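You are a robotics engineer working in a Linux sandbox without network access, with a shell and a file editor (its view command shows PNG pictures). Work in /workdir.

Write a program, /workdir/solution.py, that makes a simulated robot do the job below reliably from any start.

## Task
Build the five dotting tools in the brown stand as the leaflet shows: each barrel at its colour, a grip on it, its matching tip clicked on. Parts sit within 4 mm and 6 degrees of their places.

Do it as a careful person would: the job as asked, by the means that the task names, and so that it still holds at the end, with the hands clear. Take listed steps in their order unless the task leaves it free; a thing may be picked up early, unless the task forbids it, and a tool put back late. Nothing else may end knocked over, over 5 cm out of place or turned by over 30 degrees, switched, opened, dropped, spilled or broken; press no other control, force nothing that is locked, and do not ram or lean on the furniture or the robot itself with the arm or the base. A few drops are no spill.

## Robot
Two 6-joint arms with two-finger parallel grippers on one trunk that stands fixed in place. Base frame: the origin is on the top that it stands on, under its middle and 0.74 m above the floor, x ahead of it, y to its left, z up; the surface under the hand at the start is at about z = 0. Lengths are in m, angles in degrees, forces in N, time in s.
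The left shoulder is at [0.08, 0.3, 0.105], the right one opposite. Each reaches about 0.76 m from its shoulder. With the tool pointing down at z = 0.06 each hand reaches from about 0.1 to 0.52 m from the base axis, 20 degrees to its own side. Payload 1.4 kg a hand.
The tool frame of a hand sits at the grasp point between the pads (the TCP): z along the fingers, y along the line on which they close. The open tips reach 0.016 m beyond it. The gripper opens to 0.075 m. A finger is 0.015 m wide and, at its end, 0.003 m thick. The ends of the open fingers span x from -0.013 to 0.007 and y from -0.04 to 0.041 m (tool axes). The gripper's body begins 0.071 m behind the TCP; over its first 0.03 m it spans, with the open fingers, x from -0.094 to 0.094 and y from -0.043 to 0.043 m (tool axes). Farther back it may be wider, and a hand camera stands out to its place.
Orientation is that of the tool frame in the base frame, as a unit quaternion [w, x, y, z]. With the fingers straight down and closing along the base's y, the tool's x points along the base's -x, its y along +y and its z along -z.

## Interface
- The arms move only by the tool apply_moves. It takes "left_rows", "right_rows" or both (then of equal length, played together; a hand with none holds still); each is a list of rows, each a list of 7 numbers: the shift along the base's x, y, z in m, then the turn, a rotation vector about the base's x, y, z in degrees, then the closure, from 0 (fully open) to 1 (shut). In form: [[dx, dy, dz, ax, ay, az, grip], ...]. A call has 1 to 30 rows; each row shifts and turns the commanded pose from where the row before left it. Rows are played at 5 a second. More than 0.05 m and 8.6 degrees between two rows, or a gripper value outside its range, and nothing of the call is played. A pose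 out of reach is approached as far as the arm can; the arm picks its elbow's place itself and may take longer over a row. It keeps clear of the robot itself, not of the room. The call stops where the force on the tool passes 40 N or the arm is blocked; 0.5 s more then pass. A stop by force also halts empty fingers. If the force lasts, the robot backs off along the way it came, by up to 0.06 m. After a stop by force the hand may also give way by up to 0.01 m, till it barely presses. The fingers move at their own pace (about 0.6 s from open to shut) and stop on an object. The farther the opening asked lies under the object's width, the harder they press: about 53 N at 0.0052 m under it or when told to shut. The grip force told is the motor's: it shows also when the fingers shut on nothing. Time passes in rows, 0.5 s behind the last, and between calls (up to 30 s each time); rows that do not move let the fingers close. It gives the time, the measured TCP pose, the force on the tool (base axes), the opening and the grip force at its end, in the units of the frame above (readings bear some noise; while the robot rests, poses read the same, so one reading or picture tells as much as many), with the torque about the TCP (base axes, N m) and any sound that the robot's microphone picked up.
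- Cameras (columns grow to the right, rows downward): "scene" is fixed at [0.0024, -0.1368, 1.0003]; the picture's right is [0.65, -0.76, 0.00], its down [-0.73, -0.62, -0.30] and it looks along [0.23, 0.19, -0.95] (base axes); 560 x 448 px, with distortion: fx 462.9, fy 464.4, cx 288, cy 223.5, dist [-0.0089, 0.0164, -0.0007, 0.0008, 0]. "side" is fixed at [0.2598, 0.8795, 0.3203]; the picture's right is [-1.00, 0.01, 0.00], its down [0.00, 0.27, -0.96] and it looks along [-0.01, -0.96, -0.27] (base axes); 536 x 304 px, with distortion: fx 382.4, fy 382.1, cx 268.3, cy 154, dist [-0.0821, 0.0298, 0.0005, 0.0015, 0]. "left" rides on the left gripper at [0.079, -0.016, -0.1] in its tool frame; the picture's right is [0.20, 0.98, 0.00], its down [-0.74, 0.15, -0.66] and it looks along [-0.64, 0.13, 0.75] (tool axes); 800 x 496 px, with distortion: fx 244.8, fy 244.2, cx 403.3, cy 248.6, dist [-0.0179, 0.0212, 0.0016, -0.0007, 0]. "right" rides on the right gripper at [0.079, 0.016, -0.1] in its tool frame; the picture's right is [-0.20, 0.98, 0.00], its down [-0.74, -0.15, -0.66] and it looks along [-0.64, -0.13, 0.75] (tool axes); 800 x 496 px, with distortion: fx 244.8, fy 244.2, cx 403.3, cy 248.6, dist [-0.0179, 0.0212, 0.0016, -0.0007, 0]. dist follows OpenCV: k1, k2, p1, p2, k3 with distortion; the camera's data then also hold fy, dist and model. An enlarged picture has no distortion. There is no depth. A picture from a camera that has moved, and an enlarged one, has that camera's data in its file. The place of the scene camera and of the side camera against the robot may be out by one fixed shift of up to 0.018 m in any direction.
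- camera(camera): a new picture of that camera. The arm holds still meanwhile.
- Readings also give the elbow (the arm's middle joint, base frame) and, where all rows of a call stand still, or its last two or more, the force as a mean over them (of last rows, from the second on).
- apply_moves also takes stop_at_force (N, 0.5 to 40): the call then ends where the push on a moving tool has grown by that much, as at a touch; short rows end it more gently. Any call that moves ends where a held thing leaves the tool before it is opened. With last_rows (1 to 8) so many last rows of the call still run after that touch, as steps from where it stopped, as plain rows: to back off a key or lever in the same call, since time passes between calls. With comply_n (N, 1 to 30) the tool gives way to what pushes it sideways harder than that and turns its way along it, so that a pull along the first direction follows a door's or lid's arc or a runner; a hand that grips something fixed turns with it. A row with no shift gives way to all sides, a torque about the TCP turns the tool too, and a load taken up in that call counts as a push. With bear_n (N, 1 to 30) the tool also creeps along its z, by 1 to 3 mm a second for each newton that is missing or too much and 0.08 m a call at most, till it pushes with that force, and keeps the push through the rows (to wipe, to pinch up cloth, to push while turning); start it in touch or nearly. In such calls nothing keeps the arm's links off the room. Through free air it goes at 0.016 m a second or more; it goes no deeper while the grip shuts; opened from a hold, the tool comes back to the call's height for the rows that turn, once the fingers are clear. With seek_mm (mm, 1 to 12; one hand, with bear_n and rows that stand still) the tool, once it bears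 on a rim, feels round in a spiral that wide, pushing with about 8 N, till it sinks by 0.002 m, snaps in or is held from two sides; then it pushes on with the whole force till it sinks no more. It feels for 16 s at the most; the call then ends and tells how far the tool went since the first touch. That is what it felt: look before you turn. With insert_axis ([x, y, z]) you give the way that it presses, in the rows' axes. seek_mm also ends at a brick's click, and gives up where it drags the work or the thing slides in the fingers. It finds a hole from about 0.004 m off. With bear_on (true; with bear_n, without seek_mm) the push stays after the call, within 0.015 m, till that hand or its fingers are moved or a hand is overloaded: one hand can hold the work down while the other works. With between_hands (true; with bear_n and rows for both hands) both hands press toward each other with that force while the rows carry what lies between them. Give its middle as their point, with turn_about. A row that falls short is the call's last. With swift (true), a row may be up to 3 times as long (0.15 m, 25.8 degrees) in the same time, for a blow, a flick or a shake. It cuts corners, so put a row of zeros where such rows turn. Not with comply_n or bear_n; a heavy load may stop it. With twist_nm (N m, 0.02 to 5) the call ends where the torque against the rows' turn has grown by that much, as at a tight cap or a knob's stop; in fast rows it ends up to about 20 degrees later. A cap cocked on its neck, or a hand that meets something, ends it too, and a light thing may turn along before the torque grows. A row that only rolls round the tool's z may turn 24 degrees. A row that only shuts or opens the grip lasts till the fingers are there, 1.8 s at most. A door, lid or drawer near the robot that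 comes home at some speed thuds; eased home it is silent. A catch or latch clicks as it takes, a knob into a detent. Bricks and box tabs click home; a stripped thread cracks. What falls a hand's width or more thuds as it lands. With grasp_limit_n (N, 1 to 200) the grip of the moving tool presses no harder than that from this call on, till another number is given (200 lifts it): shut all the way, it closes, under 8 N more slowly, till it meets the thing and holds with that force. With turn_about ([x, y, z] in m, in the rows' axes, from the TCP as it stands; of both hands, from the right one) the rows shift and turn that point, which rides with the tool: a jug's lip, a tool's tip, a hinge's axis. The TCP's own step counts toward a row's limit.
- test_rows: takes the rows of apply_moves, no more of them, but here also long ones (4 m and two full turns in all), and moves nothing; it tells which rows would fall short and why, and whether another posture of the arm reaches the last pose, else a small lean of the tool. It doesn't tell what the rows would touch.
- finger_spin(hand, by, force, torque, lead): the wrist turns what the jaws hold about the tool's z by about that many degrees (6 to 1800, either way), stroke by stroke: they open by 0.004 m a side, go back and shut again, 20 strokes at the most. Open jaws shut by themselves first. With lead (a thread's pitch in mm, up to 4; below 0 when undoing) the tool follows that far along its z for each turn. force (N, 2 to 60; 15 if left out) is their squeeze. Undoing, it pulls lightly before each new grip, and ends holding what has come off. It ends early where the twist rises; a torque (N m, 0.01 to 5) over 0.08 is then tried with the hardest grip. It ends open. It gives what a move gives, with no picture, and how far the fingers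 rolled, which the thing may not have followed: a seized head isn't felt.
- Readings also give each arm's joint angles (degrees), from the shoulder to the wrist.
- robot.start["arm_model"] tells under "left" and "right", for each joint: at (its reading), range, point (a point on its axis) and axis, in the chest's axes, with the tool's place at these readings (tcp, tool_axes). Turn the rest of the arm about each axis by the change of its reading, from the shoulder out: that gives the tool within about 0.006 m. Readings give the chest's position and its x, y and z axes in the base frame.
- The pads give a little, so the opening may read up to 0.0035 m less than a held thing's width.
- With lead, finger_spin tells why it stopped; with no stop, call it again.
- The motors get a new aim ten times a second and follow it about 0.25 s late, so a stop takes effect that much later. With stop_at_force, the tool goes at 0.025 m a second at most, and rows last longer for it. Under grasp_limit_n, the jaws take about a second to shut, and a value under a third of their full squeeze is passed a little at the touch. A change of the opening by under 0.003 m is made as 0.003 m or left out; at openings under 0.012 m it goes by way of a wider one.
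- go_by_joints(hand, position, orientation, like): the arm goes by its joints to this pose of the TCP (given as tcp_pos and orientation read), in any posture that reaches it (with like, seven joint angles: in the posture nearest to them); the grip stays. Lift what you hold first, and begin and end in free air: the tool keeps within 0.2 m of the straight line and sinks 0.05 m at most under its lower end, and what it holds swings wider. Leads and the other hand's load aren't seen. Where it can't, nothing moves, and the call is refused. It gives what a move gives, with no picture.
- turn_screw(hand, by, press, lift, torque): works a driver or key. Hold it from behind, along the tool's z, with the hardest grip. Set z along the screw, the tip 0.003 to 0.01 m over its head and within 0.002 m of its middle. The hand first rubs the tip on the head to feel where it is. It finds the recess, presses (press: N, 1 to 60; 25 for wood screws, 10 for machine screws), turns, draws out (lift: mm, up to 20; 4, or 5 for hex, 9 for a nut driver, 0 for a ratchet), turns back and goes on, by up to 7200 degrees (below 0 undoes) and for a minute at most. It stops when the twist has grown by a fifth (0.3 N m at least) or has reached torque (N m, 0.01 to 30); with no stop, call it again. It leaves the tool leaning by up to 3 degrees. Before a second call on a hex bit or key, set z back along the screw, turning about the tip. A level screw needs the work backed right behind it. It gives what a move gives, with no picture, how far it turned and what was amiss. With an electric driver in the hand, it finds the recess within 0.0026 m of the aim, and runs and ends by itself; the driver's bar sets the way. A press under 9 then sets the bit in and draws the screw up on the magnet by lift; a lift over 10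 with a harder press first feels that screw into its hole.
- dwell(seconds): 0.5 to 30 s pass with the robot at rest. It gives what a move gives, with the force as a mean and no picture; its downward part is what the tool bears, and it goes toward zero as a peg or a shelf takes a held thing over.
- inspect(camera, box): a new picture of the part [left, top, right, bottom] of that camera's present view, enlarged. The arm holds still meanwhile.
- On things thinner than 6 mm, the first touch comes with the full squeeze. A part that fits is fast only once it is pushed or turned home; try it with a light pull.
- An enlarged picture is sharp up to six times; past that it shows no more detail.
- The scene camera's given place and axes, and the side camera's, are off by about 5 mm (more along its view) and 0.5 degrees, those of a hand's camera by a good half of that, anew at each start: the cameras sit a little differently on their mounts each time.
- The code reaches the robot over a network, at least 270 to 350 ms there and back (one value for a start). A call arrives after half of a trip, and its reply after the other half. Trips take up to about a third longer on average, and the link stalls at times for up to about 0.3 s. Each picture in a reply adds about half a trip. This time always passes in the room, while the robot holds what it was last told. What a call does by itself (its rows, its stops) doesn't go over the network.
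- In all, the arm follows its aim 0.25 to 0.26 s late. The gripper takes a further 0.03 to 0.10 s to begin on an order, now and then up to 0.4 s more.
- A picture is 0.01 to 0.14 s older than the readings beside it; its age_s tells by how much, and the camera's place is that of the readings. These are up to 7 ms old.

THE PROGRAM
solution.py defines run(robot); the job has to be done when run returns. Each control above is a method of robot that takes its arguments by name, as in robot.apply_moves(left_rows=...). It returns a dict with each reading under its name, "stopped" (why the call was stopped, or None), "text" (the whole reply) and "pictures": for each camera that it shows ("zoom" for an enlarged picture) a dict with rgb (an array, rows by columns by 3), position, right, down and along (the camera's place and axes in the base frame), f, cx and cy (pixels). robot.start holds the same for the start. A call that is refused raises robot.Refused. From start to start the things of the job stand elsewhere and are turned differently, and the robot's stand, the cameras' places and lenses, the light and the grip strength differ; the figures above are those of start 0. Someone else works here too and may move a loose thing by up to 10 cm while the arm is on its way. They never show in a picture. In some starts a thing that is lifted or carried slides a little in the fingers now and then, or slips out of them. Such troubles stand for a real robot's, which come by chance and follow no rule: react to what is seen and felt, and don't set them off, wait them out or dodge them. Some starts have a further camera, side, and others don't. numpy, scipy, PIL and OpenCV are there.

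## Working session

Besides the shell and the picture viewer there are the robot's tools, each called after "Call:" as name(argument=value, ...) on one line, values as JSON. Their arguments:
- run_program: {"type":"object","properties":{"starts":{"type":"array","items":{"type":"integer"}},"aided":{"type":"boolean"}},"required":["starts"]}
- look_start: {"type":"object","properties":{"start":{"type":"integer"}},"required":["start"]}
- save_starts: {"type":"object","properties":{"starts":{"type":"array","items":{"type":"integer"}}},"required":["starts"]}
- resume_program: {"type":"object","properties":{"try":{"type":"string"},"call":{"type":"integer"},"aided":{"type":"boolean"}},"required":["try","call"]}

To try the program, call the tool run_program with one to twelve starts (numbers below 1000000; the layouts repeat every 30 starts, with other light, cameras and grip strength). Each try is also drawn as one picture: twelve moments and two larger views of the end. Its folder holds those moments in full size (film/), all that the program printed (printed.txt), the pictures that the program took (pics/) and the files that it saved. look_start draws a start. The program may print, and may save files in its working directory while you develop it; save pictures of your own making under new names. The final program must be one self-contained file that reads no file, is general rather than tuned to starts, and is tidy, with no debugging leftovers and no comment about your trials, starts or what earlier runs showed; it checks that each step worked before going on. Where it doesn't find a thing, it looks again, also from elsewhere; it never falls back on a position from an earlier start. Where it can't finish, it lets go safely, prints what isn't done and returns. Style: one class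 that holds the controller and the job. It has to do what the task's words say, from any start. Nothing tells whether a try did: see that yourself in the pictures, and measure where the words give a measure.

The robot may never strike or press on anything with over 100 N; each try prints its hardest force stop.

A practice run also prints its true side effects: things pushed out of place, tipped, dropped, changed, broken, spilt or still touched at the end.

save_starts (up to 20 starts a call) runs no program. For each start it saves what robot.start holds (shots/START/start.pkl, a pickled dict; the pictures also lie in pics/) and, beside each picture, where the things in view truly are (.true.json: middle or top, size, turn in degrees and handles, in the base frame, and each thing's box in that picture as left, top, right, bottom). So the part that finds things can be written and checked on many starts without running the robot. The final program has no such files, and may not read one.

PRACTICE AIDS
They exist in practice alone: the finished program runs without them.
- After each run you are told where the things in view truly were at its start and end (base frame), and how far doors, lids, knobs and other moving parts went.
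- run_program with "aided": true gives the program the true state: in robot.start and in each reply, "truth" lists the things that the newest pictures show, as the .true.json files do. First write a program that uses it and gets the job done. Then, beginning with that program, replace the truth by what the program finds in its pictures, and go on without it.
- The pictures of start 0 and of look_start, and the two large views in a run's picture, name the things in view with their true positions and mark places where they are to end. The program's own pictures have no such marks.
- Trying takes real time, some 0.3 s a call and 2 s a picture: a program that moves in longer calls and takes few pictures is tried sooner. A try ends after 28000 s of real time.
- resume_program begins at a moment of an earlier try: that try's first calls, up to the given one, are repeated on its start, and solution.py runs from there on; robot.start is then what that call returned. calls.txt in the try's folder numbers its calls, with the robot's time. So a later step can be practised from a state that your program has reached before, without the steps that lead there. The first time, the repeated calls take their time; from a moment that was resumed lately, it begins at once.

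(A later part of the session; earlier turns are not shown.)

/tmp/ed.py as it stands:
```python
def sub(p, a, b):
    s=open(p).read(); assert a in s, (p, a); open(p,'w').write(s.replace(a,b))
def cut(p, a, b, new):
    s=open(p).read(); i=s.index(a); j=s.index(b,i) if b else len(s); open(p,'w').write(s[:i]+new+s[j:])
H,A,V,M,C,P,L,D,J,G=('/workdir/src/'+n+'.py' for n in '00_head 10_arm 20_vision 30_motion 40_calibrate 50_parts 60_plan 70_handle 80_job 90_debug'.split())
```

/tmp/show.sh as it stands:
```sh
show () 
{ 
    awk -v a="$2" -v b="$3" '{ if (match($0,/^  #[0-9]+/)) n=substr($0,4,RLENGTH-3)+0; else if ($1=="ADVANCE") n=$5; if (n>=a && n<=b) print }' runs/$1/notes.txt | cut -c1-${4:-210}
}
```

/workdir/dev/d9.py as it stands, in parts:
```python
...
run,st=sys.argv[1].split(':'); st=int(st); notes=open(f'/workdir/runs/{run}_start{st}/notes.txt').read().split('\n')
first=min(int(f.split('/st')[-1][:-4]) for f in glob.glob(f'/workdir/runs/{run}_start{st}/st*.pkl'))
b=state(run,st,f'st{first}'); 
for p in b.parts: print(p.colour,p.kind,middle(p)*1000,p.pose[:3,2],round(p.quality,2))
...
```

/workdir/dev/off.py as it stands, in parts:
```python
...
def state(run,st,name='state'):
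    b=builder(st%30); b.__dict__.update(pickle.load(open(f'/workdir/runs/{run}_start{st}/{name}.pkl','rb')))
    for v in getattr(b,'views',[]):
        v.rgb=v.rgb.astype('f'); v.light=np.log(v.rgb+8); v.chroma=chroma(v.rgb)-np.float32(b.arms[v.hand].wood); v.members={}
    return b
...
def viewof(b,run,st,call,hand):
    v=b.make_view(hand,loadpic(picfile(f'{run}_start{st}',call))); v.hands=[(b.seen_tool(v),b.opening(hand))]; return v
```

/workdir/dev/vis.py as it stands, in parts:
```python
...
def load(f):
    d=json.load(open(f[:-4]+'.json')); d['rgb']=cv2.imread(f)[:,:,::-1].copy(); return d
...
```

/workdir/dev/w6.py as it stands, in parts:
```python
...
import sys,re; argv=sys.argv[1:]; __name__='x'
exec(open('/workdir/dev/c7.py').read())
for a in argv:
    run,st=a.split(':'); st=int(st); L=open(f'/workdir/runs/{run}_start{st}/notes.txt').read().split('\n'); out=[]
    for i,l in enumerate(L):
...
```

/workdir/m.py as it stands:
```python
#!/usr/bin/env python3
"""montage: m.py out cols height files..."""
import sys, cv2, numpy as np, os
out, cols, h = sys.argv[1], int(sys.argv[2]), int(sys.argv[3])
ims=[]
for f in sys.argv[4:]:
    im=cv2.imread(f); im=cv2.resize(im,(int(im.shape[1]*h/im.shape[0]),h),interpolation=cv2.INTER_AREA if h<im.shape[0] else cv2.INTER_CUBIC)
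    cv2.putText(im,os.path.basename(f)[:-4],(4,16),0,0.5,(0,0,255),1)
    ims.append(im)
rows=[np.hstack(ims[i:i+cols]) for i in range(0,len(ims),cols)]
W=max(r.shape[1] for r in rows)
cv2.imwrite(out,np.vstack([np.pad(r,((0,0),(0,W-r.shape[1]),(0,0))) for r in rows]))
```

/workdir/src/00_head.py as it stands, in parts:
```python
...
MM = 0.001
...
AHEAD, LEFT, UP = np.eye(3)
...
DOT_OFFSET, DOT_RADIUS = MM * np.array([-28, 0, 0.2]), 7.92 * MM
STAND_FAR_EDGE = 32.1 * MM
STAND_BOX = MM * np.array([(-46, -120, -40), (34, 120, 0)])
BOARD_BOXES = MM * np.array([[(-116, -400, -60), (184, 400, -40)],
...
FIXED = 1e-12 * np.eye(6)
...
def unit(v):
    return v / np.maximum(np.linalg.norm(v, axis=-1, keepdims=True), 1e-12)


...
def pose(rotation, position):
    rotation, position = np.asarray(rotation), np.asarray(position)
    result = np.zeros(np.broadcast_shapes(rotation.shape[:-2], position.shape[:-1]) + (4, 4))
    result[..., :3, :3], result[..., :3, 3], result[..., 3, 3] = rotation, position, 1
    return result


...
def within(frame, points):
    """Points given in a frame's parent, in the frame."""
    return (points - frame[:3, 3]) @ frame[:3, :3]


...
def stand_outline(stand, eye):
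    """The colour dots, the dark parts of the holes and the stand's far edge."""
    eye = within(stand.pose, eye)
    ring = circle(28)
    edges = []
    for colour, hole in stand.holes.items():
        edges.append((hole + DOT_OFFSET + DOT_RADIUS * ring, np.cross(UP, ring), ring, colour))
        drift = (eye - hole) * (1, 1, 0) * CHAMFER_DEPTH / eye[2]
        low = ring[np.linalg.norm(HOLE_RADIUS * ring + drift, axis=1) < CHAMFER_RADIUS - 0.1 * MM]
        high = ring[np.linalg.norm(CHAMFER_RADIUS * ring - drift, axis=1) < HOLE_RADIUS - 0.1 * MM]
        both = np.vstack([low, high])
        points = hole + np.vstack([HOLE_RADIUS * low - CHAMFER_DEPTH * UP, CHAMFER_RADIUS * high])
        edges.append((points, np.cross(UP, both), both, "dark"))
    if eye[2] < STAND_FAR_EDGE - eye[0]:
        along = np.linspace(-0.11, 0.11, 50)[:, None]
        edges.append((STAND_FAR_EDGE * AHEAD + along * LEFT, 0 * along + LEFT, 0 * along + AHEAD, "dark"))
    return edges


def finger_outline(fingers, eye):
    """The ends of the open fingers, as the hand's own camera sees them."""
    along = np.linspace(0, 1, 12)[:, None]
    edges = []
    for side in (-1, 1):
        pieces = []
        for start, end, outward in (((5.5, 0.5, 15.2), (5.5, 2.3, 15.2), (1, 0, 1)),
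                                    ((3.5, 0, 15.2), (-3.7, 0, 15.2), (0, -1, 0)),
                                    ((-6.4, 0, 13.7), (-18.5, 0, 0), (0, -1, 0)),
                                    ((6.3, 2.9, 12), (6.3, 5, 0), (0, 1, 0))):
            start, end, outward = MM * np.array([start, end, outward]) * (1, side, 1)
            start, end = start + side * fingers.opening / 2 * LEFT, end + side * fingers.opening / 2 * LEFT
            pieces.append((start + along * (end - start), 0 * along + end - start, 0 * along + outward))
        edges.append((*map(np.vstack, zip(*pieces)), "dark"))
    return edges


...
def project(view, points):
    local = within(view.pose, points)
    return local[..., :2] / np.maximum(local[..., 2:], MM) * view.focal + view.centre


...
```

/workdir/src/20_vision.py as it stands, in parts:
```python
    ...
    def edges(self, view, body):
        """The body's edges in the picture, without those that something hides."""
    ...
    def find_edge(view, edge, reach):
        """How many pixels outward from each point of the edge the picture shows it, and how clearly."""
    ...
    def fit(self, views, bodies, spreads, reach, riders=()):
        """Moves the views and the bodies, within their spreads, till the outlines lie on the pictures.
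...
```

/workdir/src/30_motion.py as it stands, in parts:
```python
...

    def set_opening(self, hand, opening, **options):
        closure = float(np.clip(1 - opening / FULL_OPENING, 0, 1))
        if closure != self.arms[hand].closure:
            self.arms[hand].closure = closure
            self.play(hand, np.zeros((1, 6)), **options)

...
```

View /workdir/v/a.png

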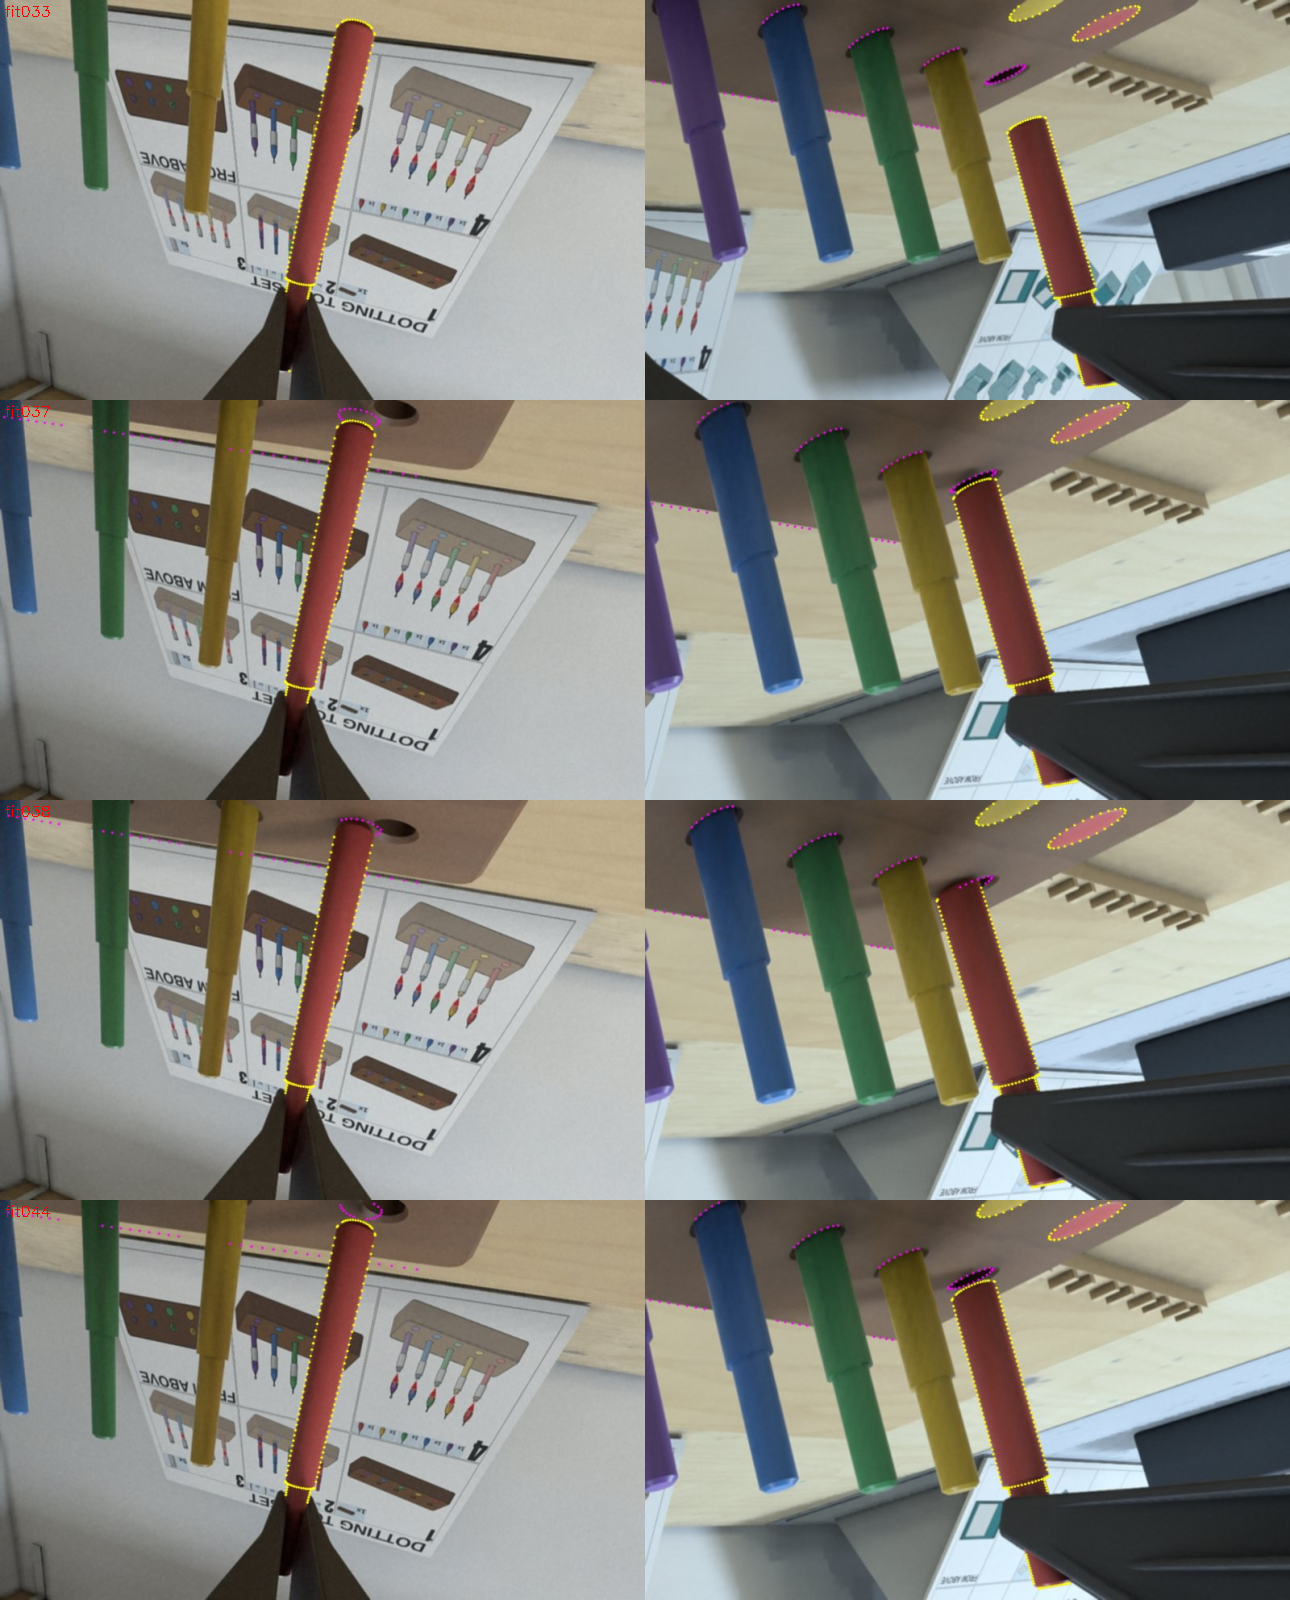

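```bash
cd /workdir; . /tmp/show.sh; show 027_start59 150 310 200 | grep -E ">>|ADV|SET|TAKE|in hand" | cut -c1-150 | head -70; f=$(grep -E "\['barrel', 'stand'\]" runs/027_start59/notes.txt | awk '{gsub(/[\[,]/,"",$3); if ($3>168) print}' | sed -n '1p;3p;5p' | awk '{n=substr($1,4); printf "runs/027_start59/fit%03d.jpg ", n}'); python3 m.py v/a.png 1 400 $f
```

```text
  >> off [-1.04  0.14 31.08] tilt [ 0.14 -0.35] seat [264.72 105.55  17.68] [0.27 0.11] sup [[0.9, 1.0], [0.9, 1.0]] sd [0.21 0.16 0.1 ]
  >> off [-0.5   0.17 26.54] tilt [-0.23 -0.2 ] seat [264.39 105.96  17.61] [0.33 0.06] sup [[0.87, 0.98], [0.9, 1.0]] sd [0.26 0.19 0.17]
  >> off [-0.07  0.21 -0.12] tilt [ 0.37 -0.01] seat [264.22 106.29  18.1 ] [0.18 0.02] sup [[0.82, 1.0], [0.88, 1.0]] sd [0.38 0.27 0.06]
ADVANCE barrel red call 162
TAKE left red barrel [264.72 323.95  23.18] [ 1.   -0.01 -0.01] cost 1.24 grasp pitch 73 direct
  in hand: pitch 73.3 depth 6.8 (7.0) height 87.3 (87.0)
ADVANCE barrel red call 171
  >> off [ 1.22  0.44 49.5 ] tilt [-0.36 -0.19] seat [264.08 150.21  16.57] [0.2  0.27] sup [[0.84, 0.0], [0.88, 1.0]] sd [0.32 0.16 0.13]
  >> off [ 0.95  0.38 33.4 ] tilt [-0.55 -0.09] seat [263.68 150.83  15.92] [0.34 0.32] sup [[0.84, 0.07], [0.9, 1.0]] sd [0.32 0.16 0.13]
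  >> off [ 1.89  1.58 27.1 ] tilt [-0.61  0.18] seat [265.88 149.26  17.08] [0.07 0.03] sup [[0.91, 0.31], [0.83, 1.0]] sd [0.49 0.23 0.21]
  >> off [ 1.67  2.68 25.9 ] tilt [-0.96  0.31] seat [268.79 146.8   18.82] [-0.03  0.06] sup [[0.83, 0.15], [0.75, 0.97]] sd [0.54 0.25 0.24]
  >> off [ 0.01  3.38 27.25] tilt [-1.09  0.46] seat [271.17 145.62  18.87] [0.01 0.1 ] sup [[0.77, 0.15], [0.77, 0.95]] sd [0.53 0.24 0.23]
  >> off [-3.13  1.66 38.6 ] tilt [-0.54  0.28] seat [270.63 147.16  17.97] [0.04 0.06] sup [[0.72, 0.02], [0.79, 0.99]] sd [0.47 0.22 0.21]
  >> off [-1.19  0.74 31.24] tilt [ 0.19 -0.13] seat [271.81 147.26  19.16] [-0.13  0.17] sup [[0.66, 0.35], [0.8, 1.0]] sd [0.43 0.2  0.18]
  >> off [-0.56  0.53 31.34] tilt [ 0.17 -0.01] seat [271.98 147.31  19.31] [-0.07  0.15] sup [[0.66, 0.33], [0.78, 1.0]] sd [0.44 0.21 0.19]
  >> off [ 2.31 -0.62 28.46] tilt [-0.33  0.66] seat [270.48 146.68  17.47] [0.03 0.12] sup [[0.86, 0.32], [0.8, 0.91]] sd [0.42 0.21 0.18]
  >> off [ 2.1  -0.29 28.44] tilt [-0.34  0.8 ] seat [270.45 146.73  17.67] [0.01 0.16] sup [[0.89, 0.32], [0.81, 0.93]] sd [0.43 0.21 0.18]
  >> off [-0.12  0.83 28.01] tilt [-0.18  0.31] seat [272.19 146.16  16.95] [0.06 0.17] sup [[0.92, 0.34], [0.83, 0.97]] sd [0.47 0.22 0.19]
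  >> off [-0.84  0.67 37.85] tilt [-0.06  0.25] seat [270.29 147.42  16.55] [0.09 0.22] sup [[0.85, 0.03], [0.89, 0.97]] sd [0.32 0.16 0.13]
  >> off [-0.32  1.38 30.65] tilt [0.09 0.03] seat [270.52 145.59  17.39] [0.15 0.28] sup [[0.83, 0.05], [0.88, 0.95]] sd [0.3  0.15 0.12]
  >> off [ 0.06  1.81 30.65] tilt [0.   0.18] seat [270.01 144.06  18.16] [0.2  0.12] sup [[0.87, 0.08], [0.86, 0.8]] sd [0.3  0.15 0.12]
  >> off [ 0.11  1.82 30.36] tilt [-0.36 -0.19] seat [268.87 143.04  18.43] [0.21 0.08] sup [[0.82, 0.03], [0.89, 0.68]] sd [0.32 0.16 0.13]
  >> off [-0.66 -3.16 35.77] tilt [ 0.27 -0.2 ] seat [269.43 145.43  17.18] [0.11 0.23] sup [[0.82, 0.05], [0.9, 0.95]] sd [0.31 0.16 0.13]
  >> off [-0.09  1.4  29.73] tilt [0.16 0.39] seat [269.37 144.22  19.03] [ 0.2  -0.04] sup [[0.86, 0.07], [0.9, 0.69]] sd [0.31 0.15 0.13]
  >> off [ 0.28  0.12 28.04] tilt [0.04 0.2 ] seat [272.57 144.77  18.06] [-0.03  0.35] sup [[0.9, 0.28], [0.82, 0.85]] sd [0.49 0.22 0.19]
  >> off [ 1.55 -0.6  28.11] tilt [-0.08  0.34] seat [272.21 143.83  18.01] [-0.02  0.26] sup [[0.89, 0.31], [0.81, 0.85]] sd [0.49 0.23 0.2 ]
  >> off [ 1.11  0.29 28.25] tilt [-0.06  0.35] seat [272.1  143.97  18.22] [-0.04  0.27] sup [[0.91, 0.3], [0.8, 0.86]] sd [0.44 0.21 0.18]
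SETBACK 232 the barrel does not go onto the red tool
ADVANCE barrel red call 232
  >> off [-0.72 -1.35 49.09] tilt [ 0.08 -0.3 ] seat [270.7  146.85  17.15] [0.03 0.13] sup [[0.88, 0.03], [0.85, 0.96]] sd [0.31 0.17 0.13]
  >> off [-0.56 -0.84 32.08] tilt [0.04 0.04] seat [270.19 146.67  17.22] [0.06 0.13] sup [[0.86, 0.04], [0.88, 0.97]] sd [0.31 0.16 0.13]
  >> off [ 1.32 -0.28 28.2 ] tilt [-0.67  0.29] seat [271.41 144.8   17.37] [0.15 0.24] sup [[0.91, 0.3], [0.82, 0.83]] sd [0.48 0.24 0.2 ]
  >> off [ 3.43 -1.57 28.38] tilt [-0.81  0.57] seat [271.56 144.81  17.25] [0.05 0.2 ] sup [[0.91, 0.33], [0.82, 0.88]] sd [0.45 0.23 0.18]
  >> off [ 0.32  1.76 27.7 ] tilt [-0.75 -0.08] seat [273.19 143.99  16.57] [0.19 0.24] sup [[0.89, 0.29], [0.87, 0.95]] sd [0.48 0.24 0.2 ]
  >> off [-1.82  1.52 37.25] tilt [-0.36 -0.01] seat [272.42 144.99  16.39] [0.15 0.14] sup [[0.9, 0.03], [0.9, 0.95]] sd [0.3  0.16 0.12]
  >> off [-0.72  0.62 31.39] tilt [ 0.05 -0.13] seat [272.06 143.69  16.94] [0.19 0.27] sup [[0.88, 0.02], [0.89, 0.95]] sd [0.3  0.16 0.12]
  >> off [ 0.74  0.31 28.19] tilt [-0.43  0.16] seat [273.99 143.14  17.19] [0.12 0.41] sup [[0.9, 0.29], [0.84, 0.86]] sd [0.47 0.24 0.19]
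  >> off [ 1.4  -0.69 28.3 ] tilt [-0.34  0.52] seat [274.04 142.51  17.16] [0.11 0.33] sup [[0.91, 0.3], [0.82, 0.82]] sd [0.46 0.24 0.19]
  >> off [ 0.37  2.6  27.74] tilt [-0.17 -0.06] seat [274.37 142.19  17.27] [0.06 0.32] sup [[0.89, 0.28], [0.84, 0.94]] sd [0.48 0.24 0.2 ]
  >> off [-2.14  1.1  37.29] tilt [0.16 0.05] seat [273.2  144.42  16.4 ] [0.12 0.19] sup [[0.88, 0.04], [0.89, 0.95]] sd [0.31 0.17 0.13]
  >> off [-0.92  0.4  32.05] tilt [ 0.31 -0.1 ] seat [273.15 143.94  16.7 ] [0.15 0.27] sup [[0.88, 0.05], [0.9, 0.94]] sd [0.3  0.16 0.13]
  >> off [ 1.35  0.06 28.1 ] tilt [-0.19  0.22] seat [274.89 142.36  17.52] [0.07 0.37] sup [[0.9, 0.29], [0.82, 0.82]] sd [0.49 0.25 0.2 ]
  >> off [ 3.02 -1.42 28.32] tilt [-0.41  0.47] seat [274.86 141.85  18.02] [-0.06  0.31] sup [[0.93, 0.34], [0.84, 0.86]] sd [0.46 0.23 0.18]
  >> off [ 0.64  3.47 27.57] tilt [-0.49 -0.3 ] seat [276.5  140.82  17.44] [0.13 0.34] sup [[0.9, 0.3], [0.86, 0.96]] sd [0.48 0.24 0.2 ]
SETBACK 278 the barrel does not go onto the red tool
ADVANCE barrel red call 283
TAKE left red barrel [313.65 268.91  14.3 ] [ 0.  1. -0.] cost 1.58 grasp pitch 68 direct
  in hand: pitch 68.3 depth 2.1 (3.5) height 84.9 (87.0)
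ADVANCE barrel red call 293
  >> off [-0.29 -6.19 51.91] tilt [-0.11  0.37] seat [276.58 145.44  17.84] [ 0.26 -0.24] sup [[0.87, 1.0], [0.9, 0.98]] sd [0.26 0.16 0.12]
  >> off [ 0.39 -0.16 32.37] tilt [-0.08 -0.74] seat [277.48 147.04  16.93] [ 0.29 -0.05] sup [[0.87, 1.0], [0.9, 0.9]] sd [0.26 0.16 0.12]
  >> off [ 0.44  0.3  27.26] tilt [-0.17 -0.39] seat [276.37 146.99  15.63] [ 0.5  -0.25] sup [[0.89, 1.0], [0.88, 0.98]] sd [0.38 0.21 0.16]
  >> off [ 0.14  0.29 24.13] tilt [ 0.16 -0.76] seat [276.77 146.44  17.31] [ 0.35 -0.04] sup [[0.88, 0.99], [0.88, 0.97]] sd [0.36 0.21 0.16]
  >> off [-0.03  0.4   0.12] tilt [ 0.14 -0.43] seat [276.51 146.84  15.17] [0.36 0.26] sup [[0.89, 0.0], [0.91, 0.94]] sd [0.39 0.23 0.07]
```

View /workdir/v/a.png

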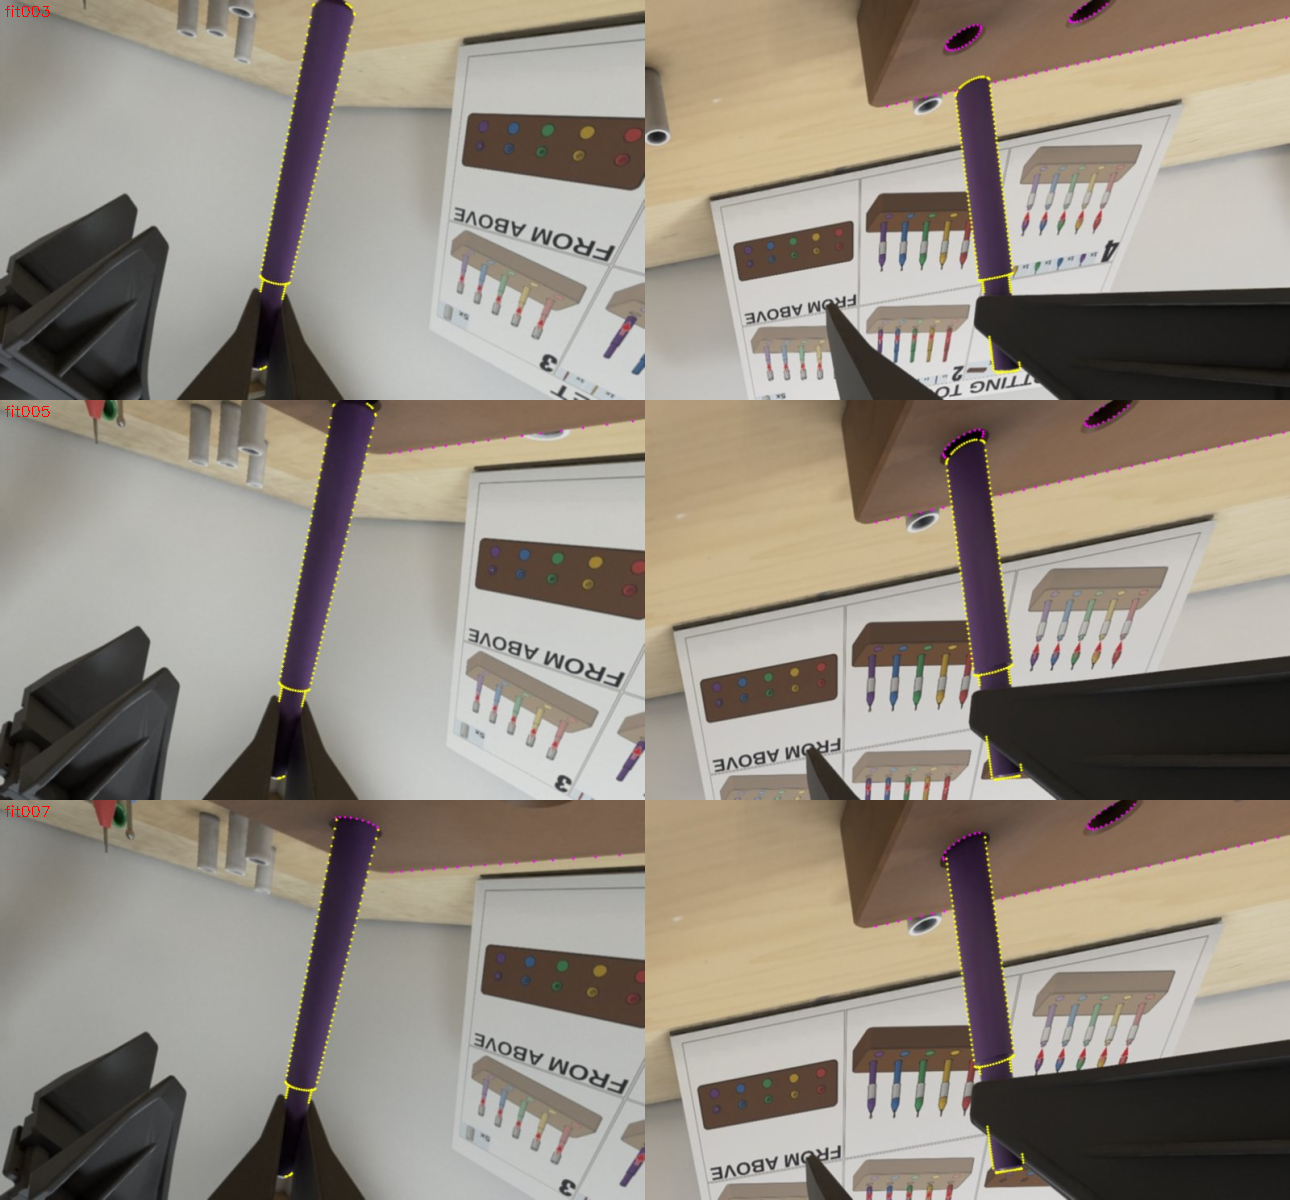

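```bash
cd /workdir; cat > dev/b1.py <<'EOF'
import re,glob,sys,json,numpy as np
for d in sorted(sum((glob.glob(f'/workdir/runs/{r}_start*') for r in sys.argv[1:]),[])):
    out=[]; cur=None
    for l in open(d+'/notes.txt'):
        w=l.split()
        if l.startswith('ADVANCE'):
            if cur and cur['n']: out.append(f"{cur['c'][:2]}{cur['p']}:{cur['n']}/{cur['rub']}r s{cur['s']:.1f} e{cur['e']:.0f}")
            cur=dict(c=w[2],n=0,p=pitch if 'pitch' in dir() else '',rub=0,s=0,e=0,first=None) if w[1]=='barrel' else None
        if l.startswith('  in hand'): pitch=round(float(w[3]))
        if cur is None: continue
        if l.startswith('  #') and 'n=10 d=[0. 0. 0.]' in l: cur['rub']+=1
        m=re.match(r'\s+>> off \[([^\]]*)\].*seat \[([^\]]*)\].*sup (\[\[.*\]\])',l)
        if m:
            off=np.array(m[1].split(),float); seat=np.array(m[2].split(),float); sup=json.loads(m[3]); cur['n']+=1
            if cur['first'] is None: cur['first']=seat
            if 30<off[2]<35: cur['s']=sup[0][1]
            if off[2]>20: cur['e']=np.linalg.norm((seat-cur['first'])[:2])
    print(d.split('/')[-1],' | '.join(out))
EOF
python3 dev/b1.py 022 024 025 027; python3 - <<'EOF'
import json,glob
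for f in glob.glob('/workdir/shots/*/pics/*.true.json'):
    for t in json.load(open(f))['things']:
        if 'stand' in t['name']: print(t); raise SystemExit
EOF
```

```text
022_start3 pu85:4/0r s1.0 e0 | bl84:6/0r s1.0 e2 | gr84:5/1r s1.0 e1 | ye77:5/1r s0.9 e2 | re78:6/0r s0.9 e2
022_start5 pu78:5/1r s1.0 e1 | bl78:6/1r s1.0 e1 | gr78:6/0r s1.0 e2 | ye68:6/0r s1.0 e2 | re78:6/1r s0.9 e4
022_start6 pu84:5/1r s0.9 e1 | bl84:6/1r s1.0 e0 | gr85:6/1r s0.9 e0 | ye84:4/0r s0.9 e1 | re78:6/2r s1.0 e2
024_start10 pu78:6/1r s1.0 e0 | bl78:4/0r s1.0 e1 | gr78:5/1r s1.0 e1 | ye72:5/1r s1.0 e1 | re78:5/1r s0.9 e1
024_start12 pu78:4/0r s1.0 e0 | bl78:5/1r s1.0 e0 | gr78:4/0r s1.0 e1 | ye73:4/0r s1.0 e1 | re78:5/1r s0.8 e0
024_start19 pu78:5/1r s1.0 e1 | bl73:5/0r s1.0 e1 | gr78:5/1r s1.0 e1 | ye72:5/1r s1.0 e1 | re78:5/0r s1.0 e3
024_start22 pu85:6/1r s1.0 e1 | bl78:6/1r s1.0 e2 | gr78:10/2r s1.0 e3 | ye84:5/0r s0.9 e2 | re78:5/0r s0.7 e1
024_start28 pu85:6/1r s0.9 e2 | bl85:6/1r s1.0 e2 | gr85:7/1r s1.0 e1 | ye75:5/0r s1.0 e0 | re78:5/0r s0.8 e2
024_start8 pu78:5/0r s1.0 e1 | bl78:4/0r s1.0 e2 | gr78:13/3r s1.0 e6 | ye77:5/1r s1.0 e3 | re78:5/0r s1.0 e1
025_start11 pu84:11/3r s1.0 e3 | bl84:6/2r s1.0 e1 | gr85:7/1r s0.9 e2 | ye84:6/1r s0.9 e2 | re77:5/1r s0.8 e3
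025_start13 pu84:4/0r s0.9 e1 | bl84:6/1r s1.0 e1 | gr84:5/0r s0.9 e1 | ye84:5/0r s0.8 e2 | re78:7/1r s0.8 e3
025_start14 pu78:7/2r s1.0 e1 | bl78:5/1r s1.0 e1 | gr78:5/1r s1.0 e0 | ye77:5/0r s0.9 e1 | re78:11/2r s1.0 e2
025_start15 pu78:5/1r s1.0 e2 | bl77:6/0r s1.0 e0 | gr84:11/3r s0.9 e3 | ye77:5/1r s0.9 e1 | re78:10/2r s0.9 e6
025_start7 pu85:5/1r s0.9 e1 | bl84:5/1r s1.0 e1 | gr84:5/1r s1.0 e1 | ye77:4/0r s0.9 e1 | re77:5/1r s0.9 e0
025_start9 pu84:5/0r s1.0 e1 | bl78:5/1r s1.0 e1 | gr78:4/0r s1.0 e1 | ye84:5/0r s0.9 e1 | re77:7/2r s0.9 e3
027_start48 pu84:4/0r s1.0 e0 | bl84:5/0r s0.9 e1 | gr74:6/1r s1.0 e2 | ye77:5/0r s1.0 e2 | re78:5/0r s1.0 e1
027_start50 pu84:8/2r s0.9 e3 | bl85:4/0r s0.9 e0 | gr84:6/0r s0.9 e0 | ye85:5/0r s0.9 e1 | re84:7/1r s0.6 e1
027_start51 pu84:6/1r s1.0 e1 | bl84:5/0r s0.9 e2 | gr84:4/0r s0.8 e1 | ye84:4/0r s1.0 e2 | re84:6/1r s1.0 e2
027_start53 pu78:4/0r s1.0 e2 | bl73:5/1r s1.0 e2 | gr73:5/0r s1.0 e2 | ye73:6/1r s1.0 e2 | re74:23/6r s0.2 e1 | re74:23/6r s0.1 e3
027_start54 pu78:6/1r s1.0 e1 | bl77:6/1r s1.0 e1 | gr78:5/0r s1.0 e1 | ye84:5/1r s1.0 e2 | re77:4/0r s1.0 e1
027_start55 pu84:5/1r s1.0 e1 | bl78:5/1r s1.0 e1 | gr78:5/1r s1.0 e2 | ye78:5/0r s1.0 e2 | re73:5/1r s1.0 e2
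027_start56 pu78:4/0r s1.0 e1 | bl78:6/2r s1.0 e2 | gr78:5/1r s1.0 e2 | ye78:5/1r s1.0 e2 | re78:7/1r s1.0 e3
027_start57 pu85:6/1r s1.0 e1 | bl85:5/1r s1.0 e1 | gr84:11/3r s0.9 e2 | ye78:5/1r s1.0 e1 | re78:6/1r s0.8 e2
027_start59 pu78:6/1r s1.0 e2 | bl78:6/1r s1.0 e1 | gr78:5/1r s0.8 e1 | ye73:4/0r s1.0 e1 | re73:20/6r s0.0 e10 | re73:15/6r s0.1 e8 | re68:5/1r s1.0 e1
{'name': 'brown tool stand', 'centre': [0.308, -0.041, 0.029], 'size': [0.24, 0.08, 0.04], 'yaw': -90.0, 'tilt': 0, 'foot_top_z': [0.009, 0.049], 'box': [239, 160, 309, 211]}
```

```bash
cd /workdir; cat dev/c7.py | head -20; cat > /tmp/e5.py <<'EOF'
exec(open('/tmp/ed.py').read())
sub(H,"STAND_FAR_EDGE = 32.1 * MM\n","""# The middles of the far edge and of both ends of the stand's top, their outward directions and half lengths.
STAND_EDGES = [(32.1 * MM * AHEAD, AHEAD, 110 * MM),
               *((MM * np.array([-6, 120 * side, 0]), side * LEFT, 30 * MM) for side in (-1, 1))]
""")
cut(H,'''    if eye[2] < STAND_FAR_EDGE - eye[0]:''','def finger_outline','''    for centre, outward, half in STAND_EDGES:
        if unit(centre - eye) @ outward > 0.05 and unit(eye - centre)[2] < 0.7:
            along, line = np.linspace(-half, half, 25 + int(half / (4 * MM)))[:, None], np.cross(UP, outward)
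            edges.append((centre + along * line, 0 * along + line, 0 * along + outward, "dark"))
    return edges


''')
sub(H,"the dark parts of the holes and the stand's far edge.","the dark parts of the holes, and the top's edges that stand out against the board.")
EOF
python3 /tmp/e5.py; cat > /tmp/b2.py <<'EOF'
import sys,re; __name__='x'
exec(open('/workdir/dev/c7.py').read())
ims=[]
for run,st in (('027',48),('027',50),('027',53),('027',55)):
    L=open(f'/workdir/runs/{run}_start{st}/notes.txt').read().split('\n')
    first=min(int(f.split('/st')[-1][:-4]) for f in glob.glob(f'/workdir/runs/{run}_start{st}/st*.pkl'))
    b=state(run,st,f'st{first}'); b.parts=[]; calls=[l.split() for l in open(f'/workdir/runs/{run}_start{st}/calls.txt')]
    hand=None; mv={int(l.split()[0][1:]):l.split()[2] for l in L if l.startswith('  #')}
    for call in range(6,34):
        if call in mv: hand={'l':'left','r':'right'}[mv[call]]; continue
        b.readings[hand+'_opening']=.075; v=viewof(b,run,st,call,hand); E=STAND_EDGES[:]; del STAND_EDGES[1:]
        s=b.fit([v],[b.stand],[FIXED],5*MM); STAND_EDGES[:]=E; out=[]
        for e in b.edges(v,b.stand):
            loc=within(b.stand.pose,e.points)
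            if abs(loc[:,1]).min()>.11:
                miss,tr=b.find_edge(v,e,4*MM*e.scale); out_dir=b.stand.pose[:3,1]*np.sign(loc[0,1])
                per=((project(v,e.points+MM*out_dir)-e.pixels)*e.normals).sum(1)
                out.append(f'{np.sign(loc[0,1]):+.0f}: {np.median(miss/per):.2f}mm {np.median(miss):.1f}px tr{tr.mean():.1f} dir{unit(loc.mean(0)-within(b.stand.pose,v.pose[:3,3])).round(1)}')
        print(st,call,s.round(2),out)
EOF
python3 /tmp/b2.py
```

```text
exec(open('/workdir/dev/off.py').read())
def setread(b,hand,T):
    x,y,z,w=Rotation.from_matrix(T[:3,:3]).as_quat(); b.readings[hand+'_orientation']=[w,x,y,z]; b.readings[hand+'_tcp_pos']=T[:3,3]
def recal(run,st,verbose=True):
    b=builder(st%30); fs=iter(sorted(glob.glob(f'/workdir/runs/{run}_start{st}/pics/*_zoom.png'),key=lambda f:int(f.split('/')[-1].split('_')[0]))); cur=[None]; V=[]
    def nxt(hand,first=False):
        p=loadpic(next(fs)); cur[0]=p
        if not first: setread(b,hand,b.read_camera(p)@np.linalg.inv(b.arms[hand].read_mount))
    b.travel=lambda hand,g,**k: nxt(hand)
    b.viewpoint=lambda *a,**k: 0
    def photo(hand,*a):
        if cur[0] is None: nxt(hand,True)
        p,cur[0]=cur[0],None; return b.make_view(hand,p)
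    b.photograph=photo
    ss=b.sight_stand
    def sight(*a):
        v=ss(*a); V.append(v); return v
    b.sight_stand=sight; b.calibrate()
    if verbose:
        for v in V:Traceback (most recent call last):
  File "/tmp/b2.py", line 11, in <module>
    b.readings[hand+'_opening']=.075; v=viewof(b,run,st,call,hand); E=STAND_EDGES[:]; del STAND_EDGES[1:]
               ~~~~^~~~~~~~~~~
TypeError: unsupported operand type(s) for +: 'NoneType' and 'str'
```

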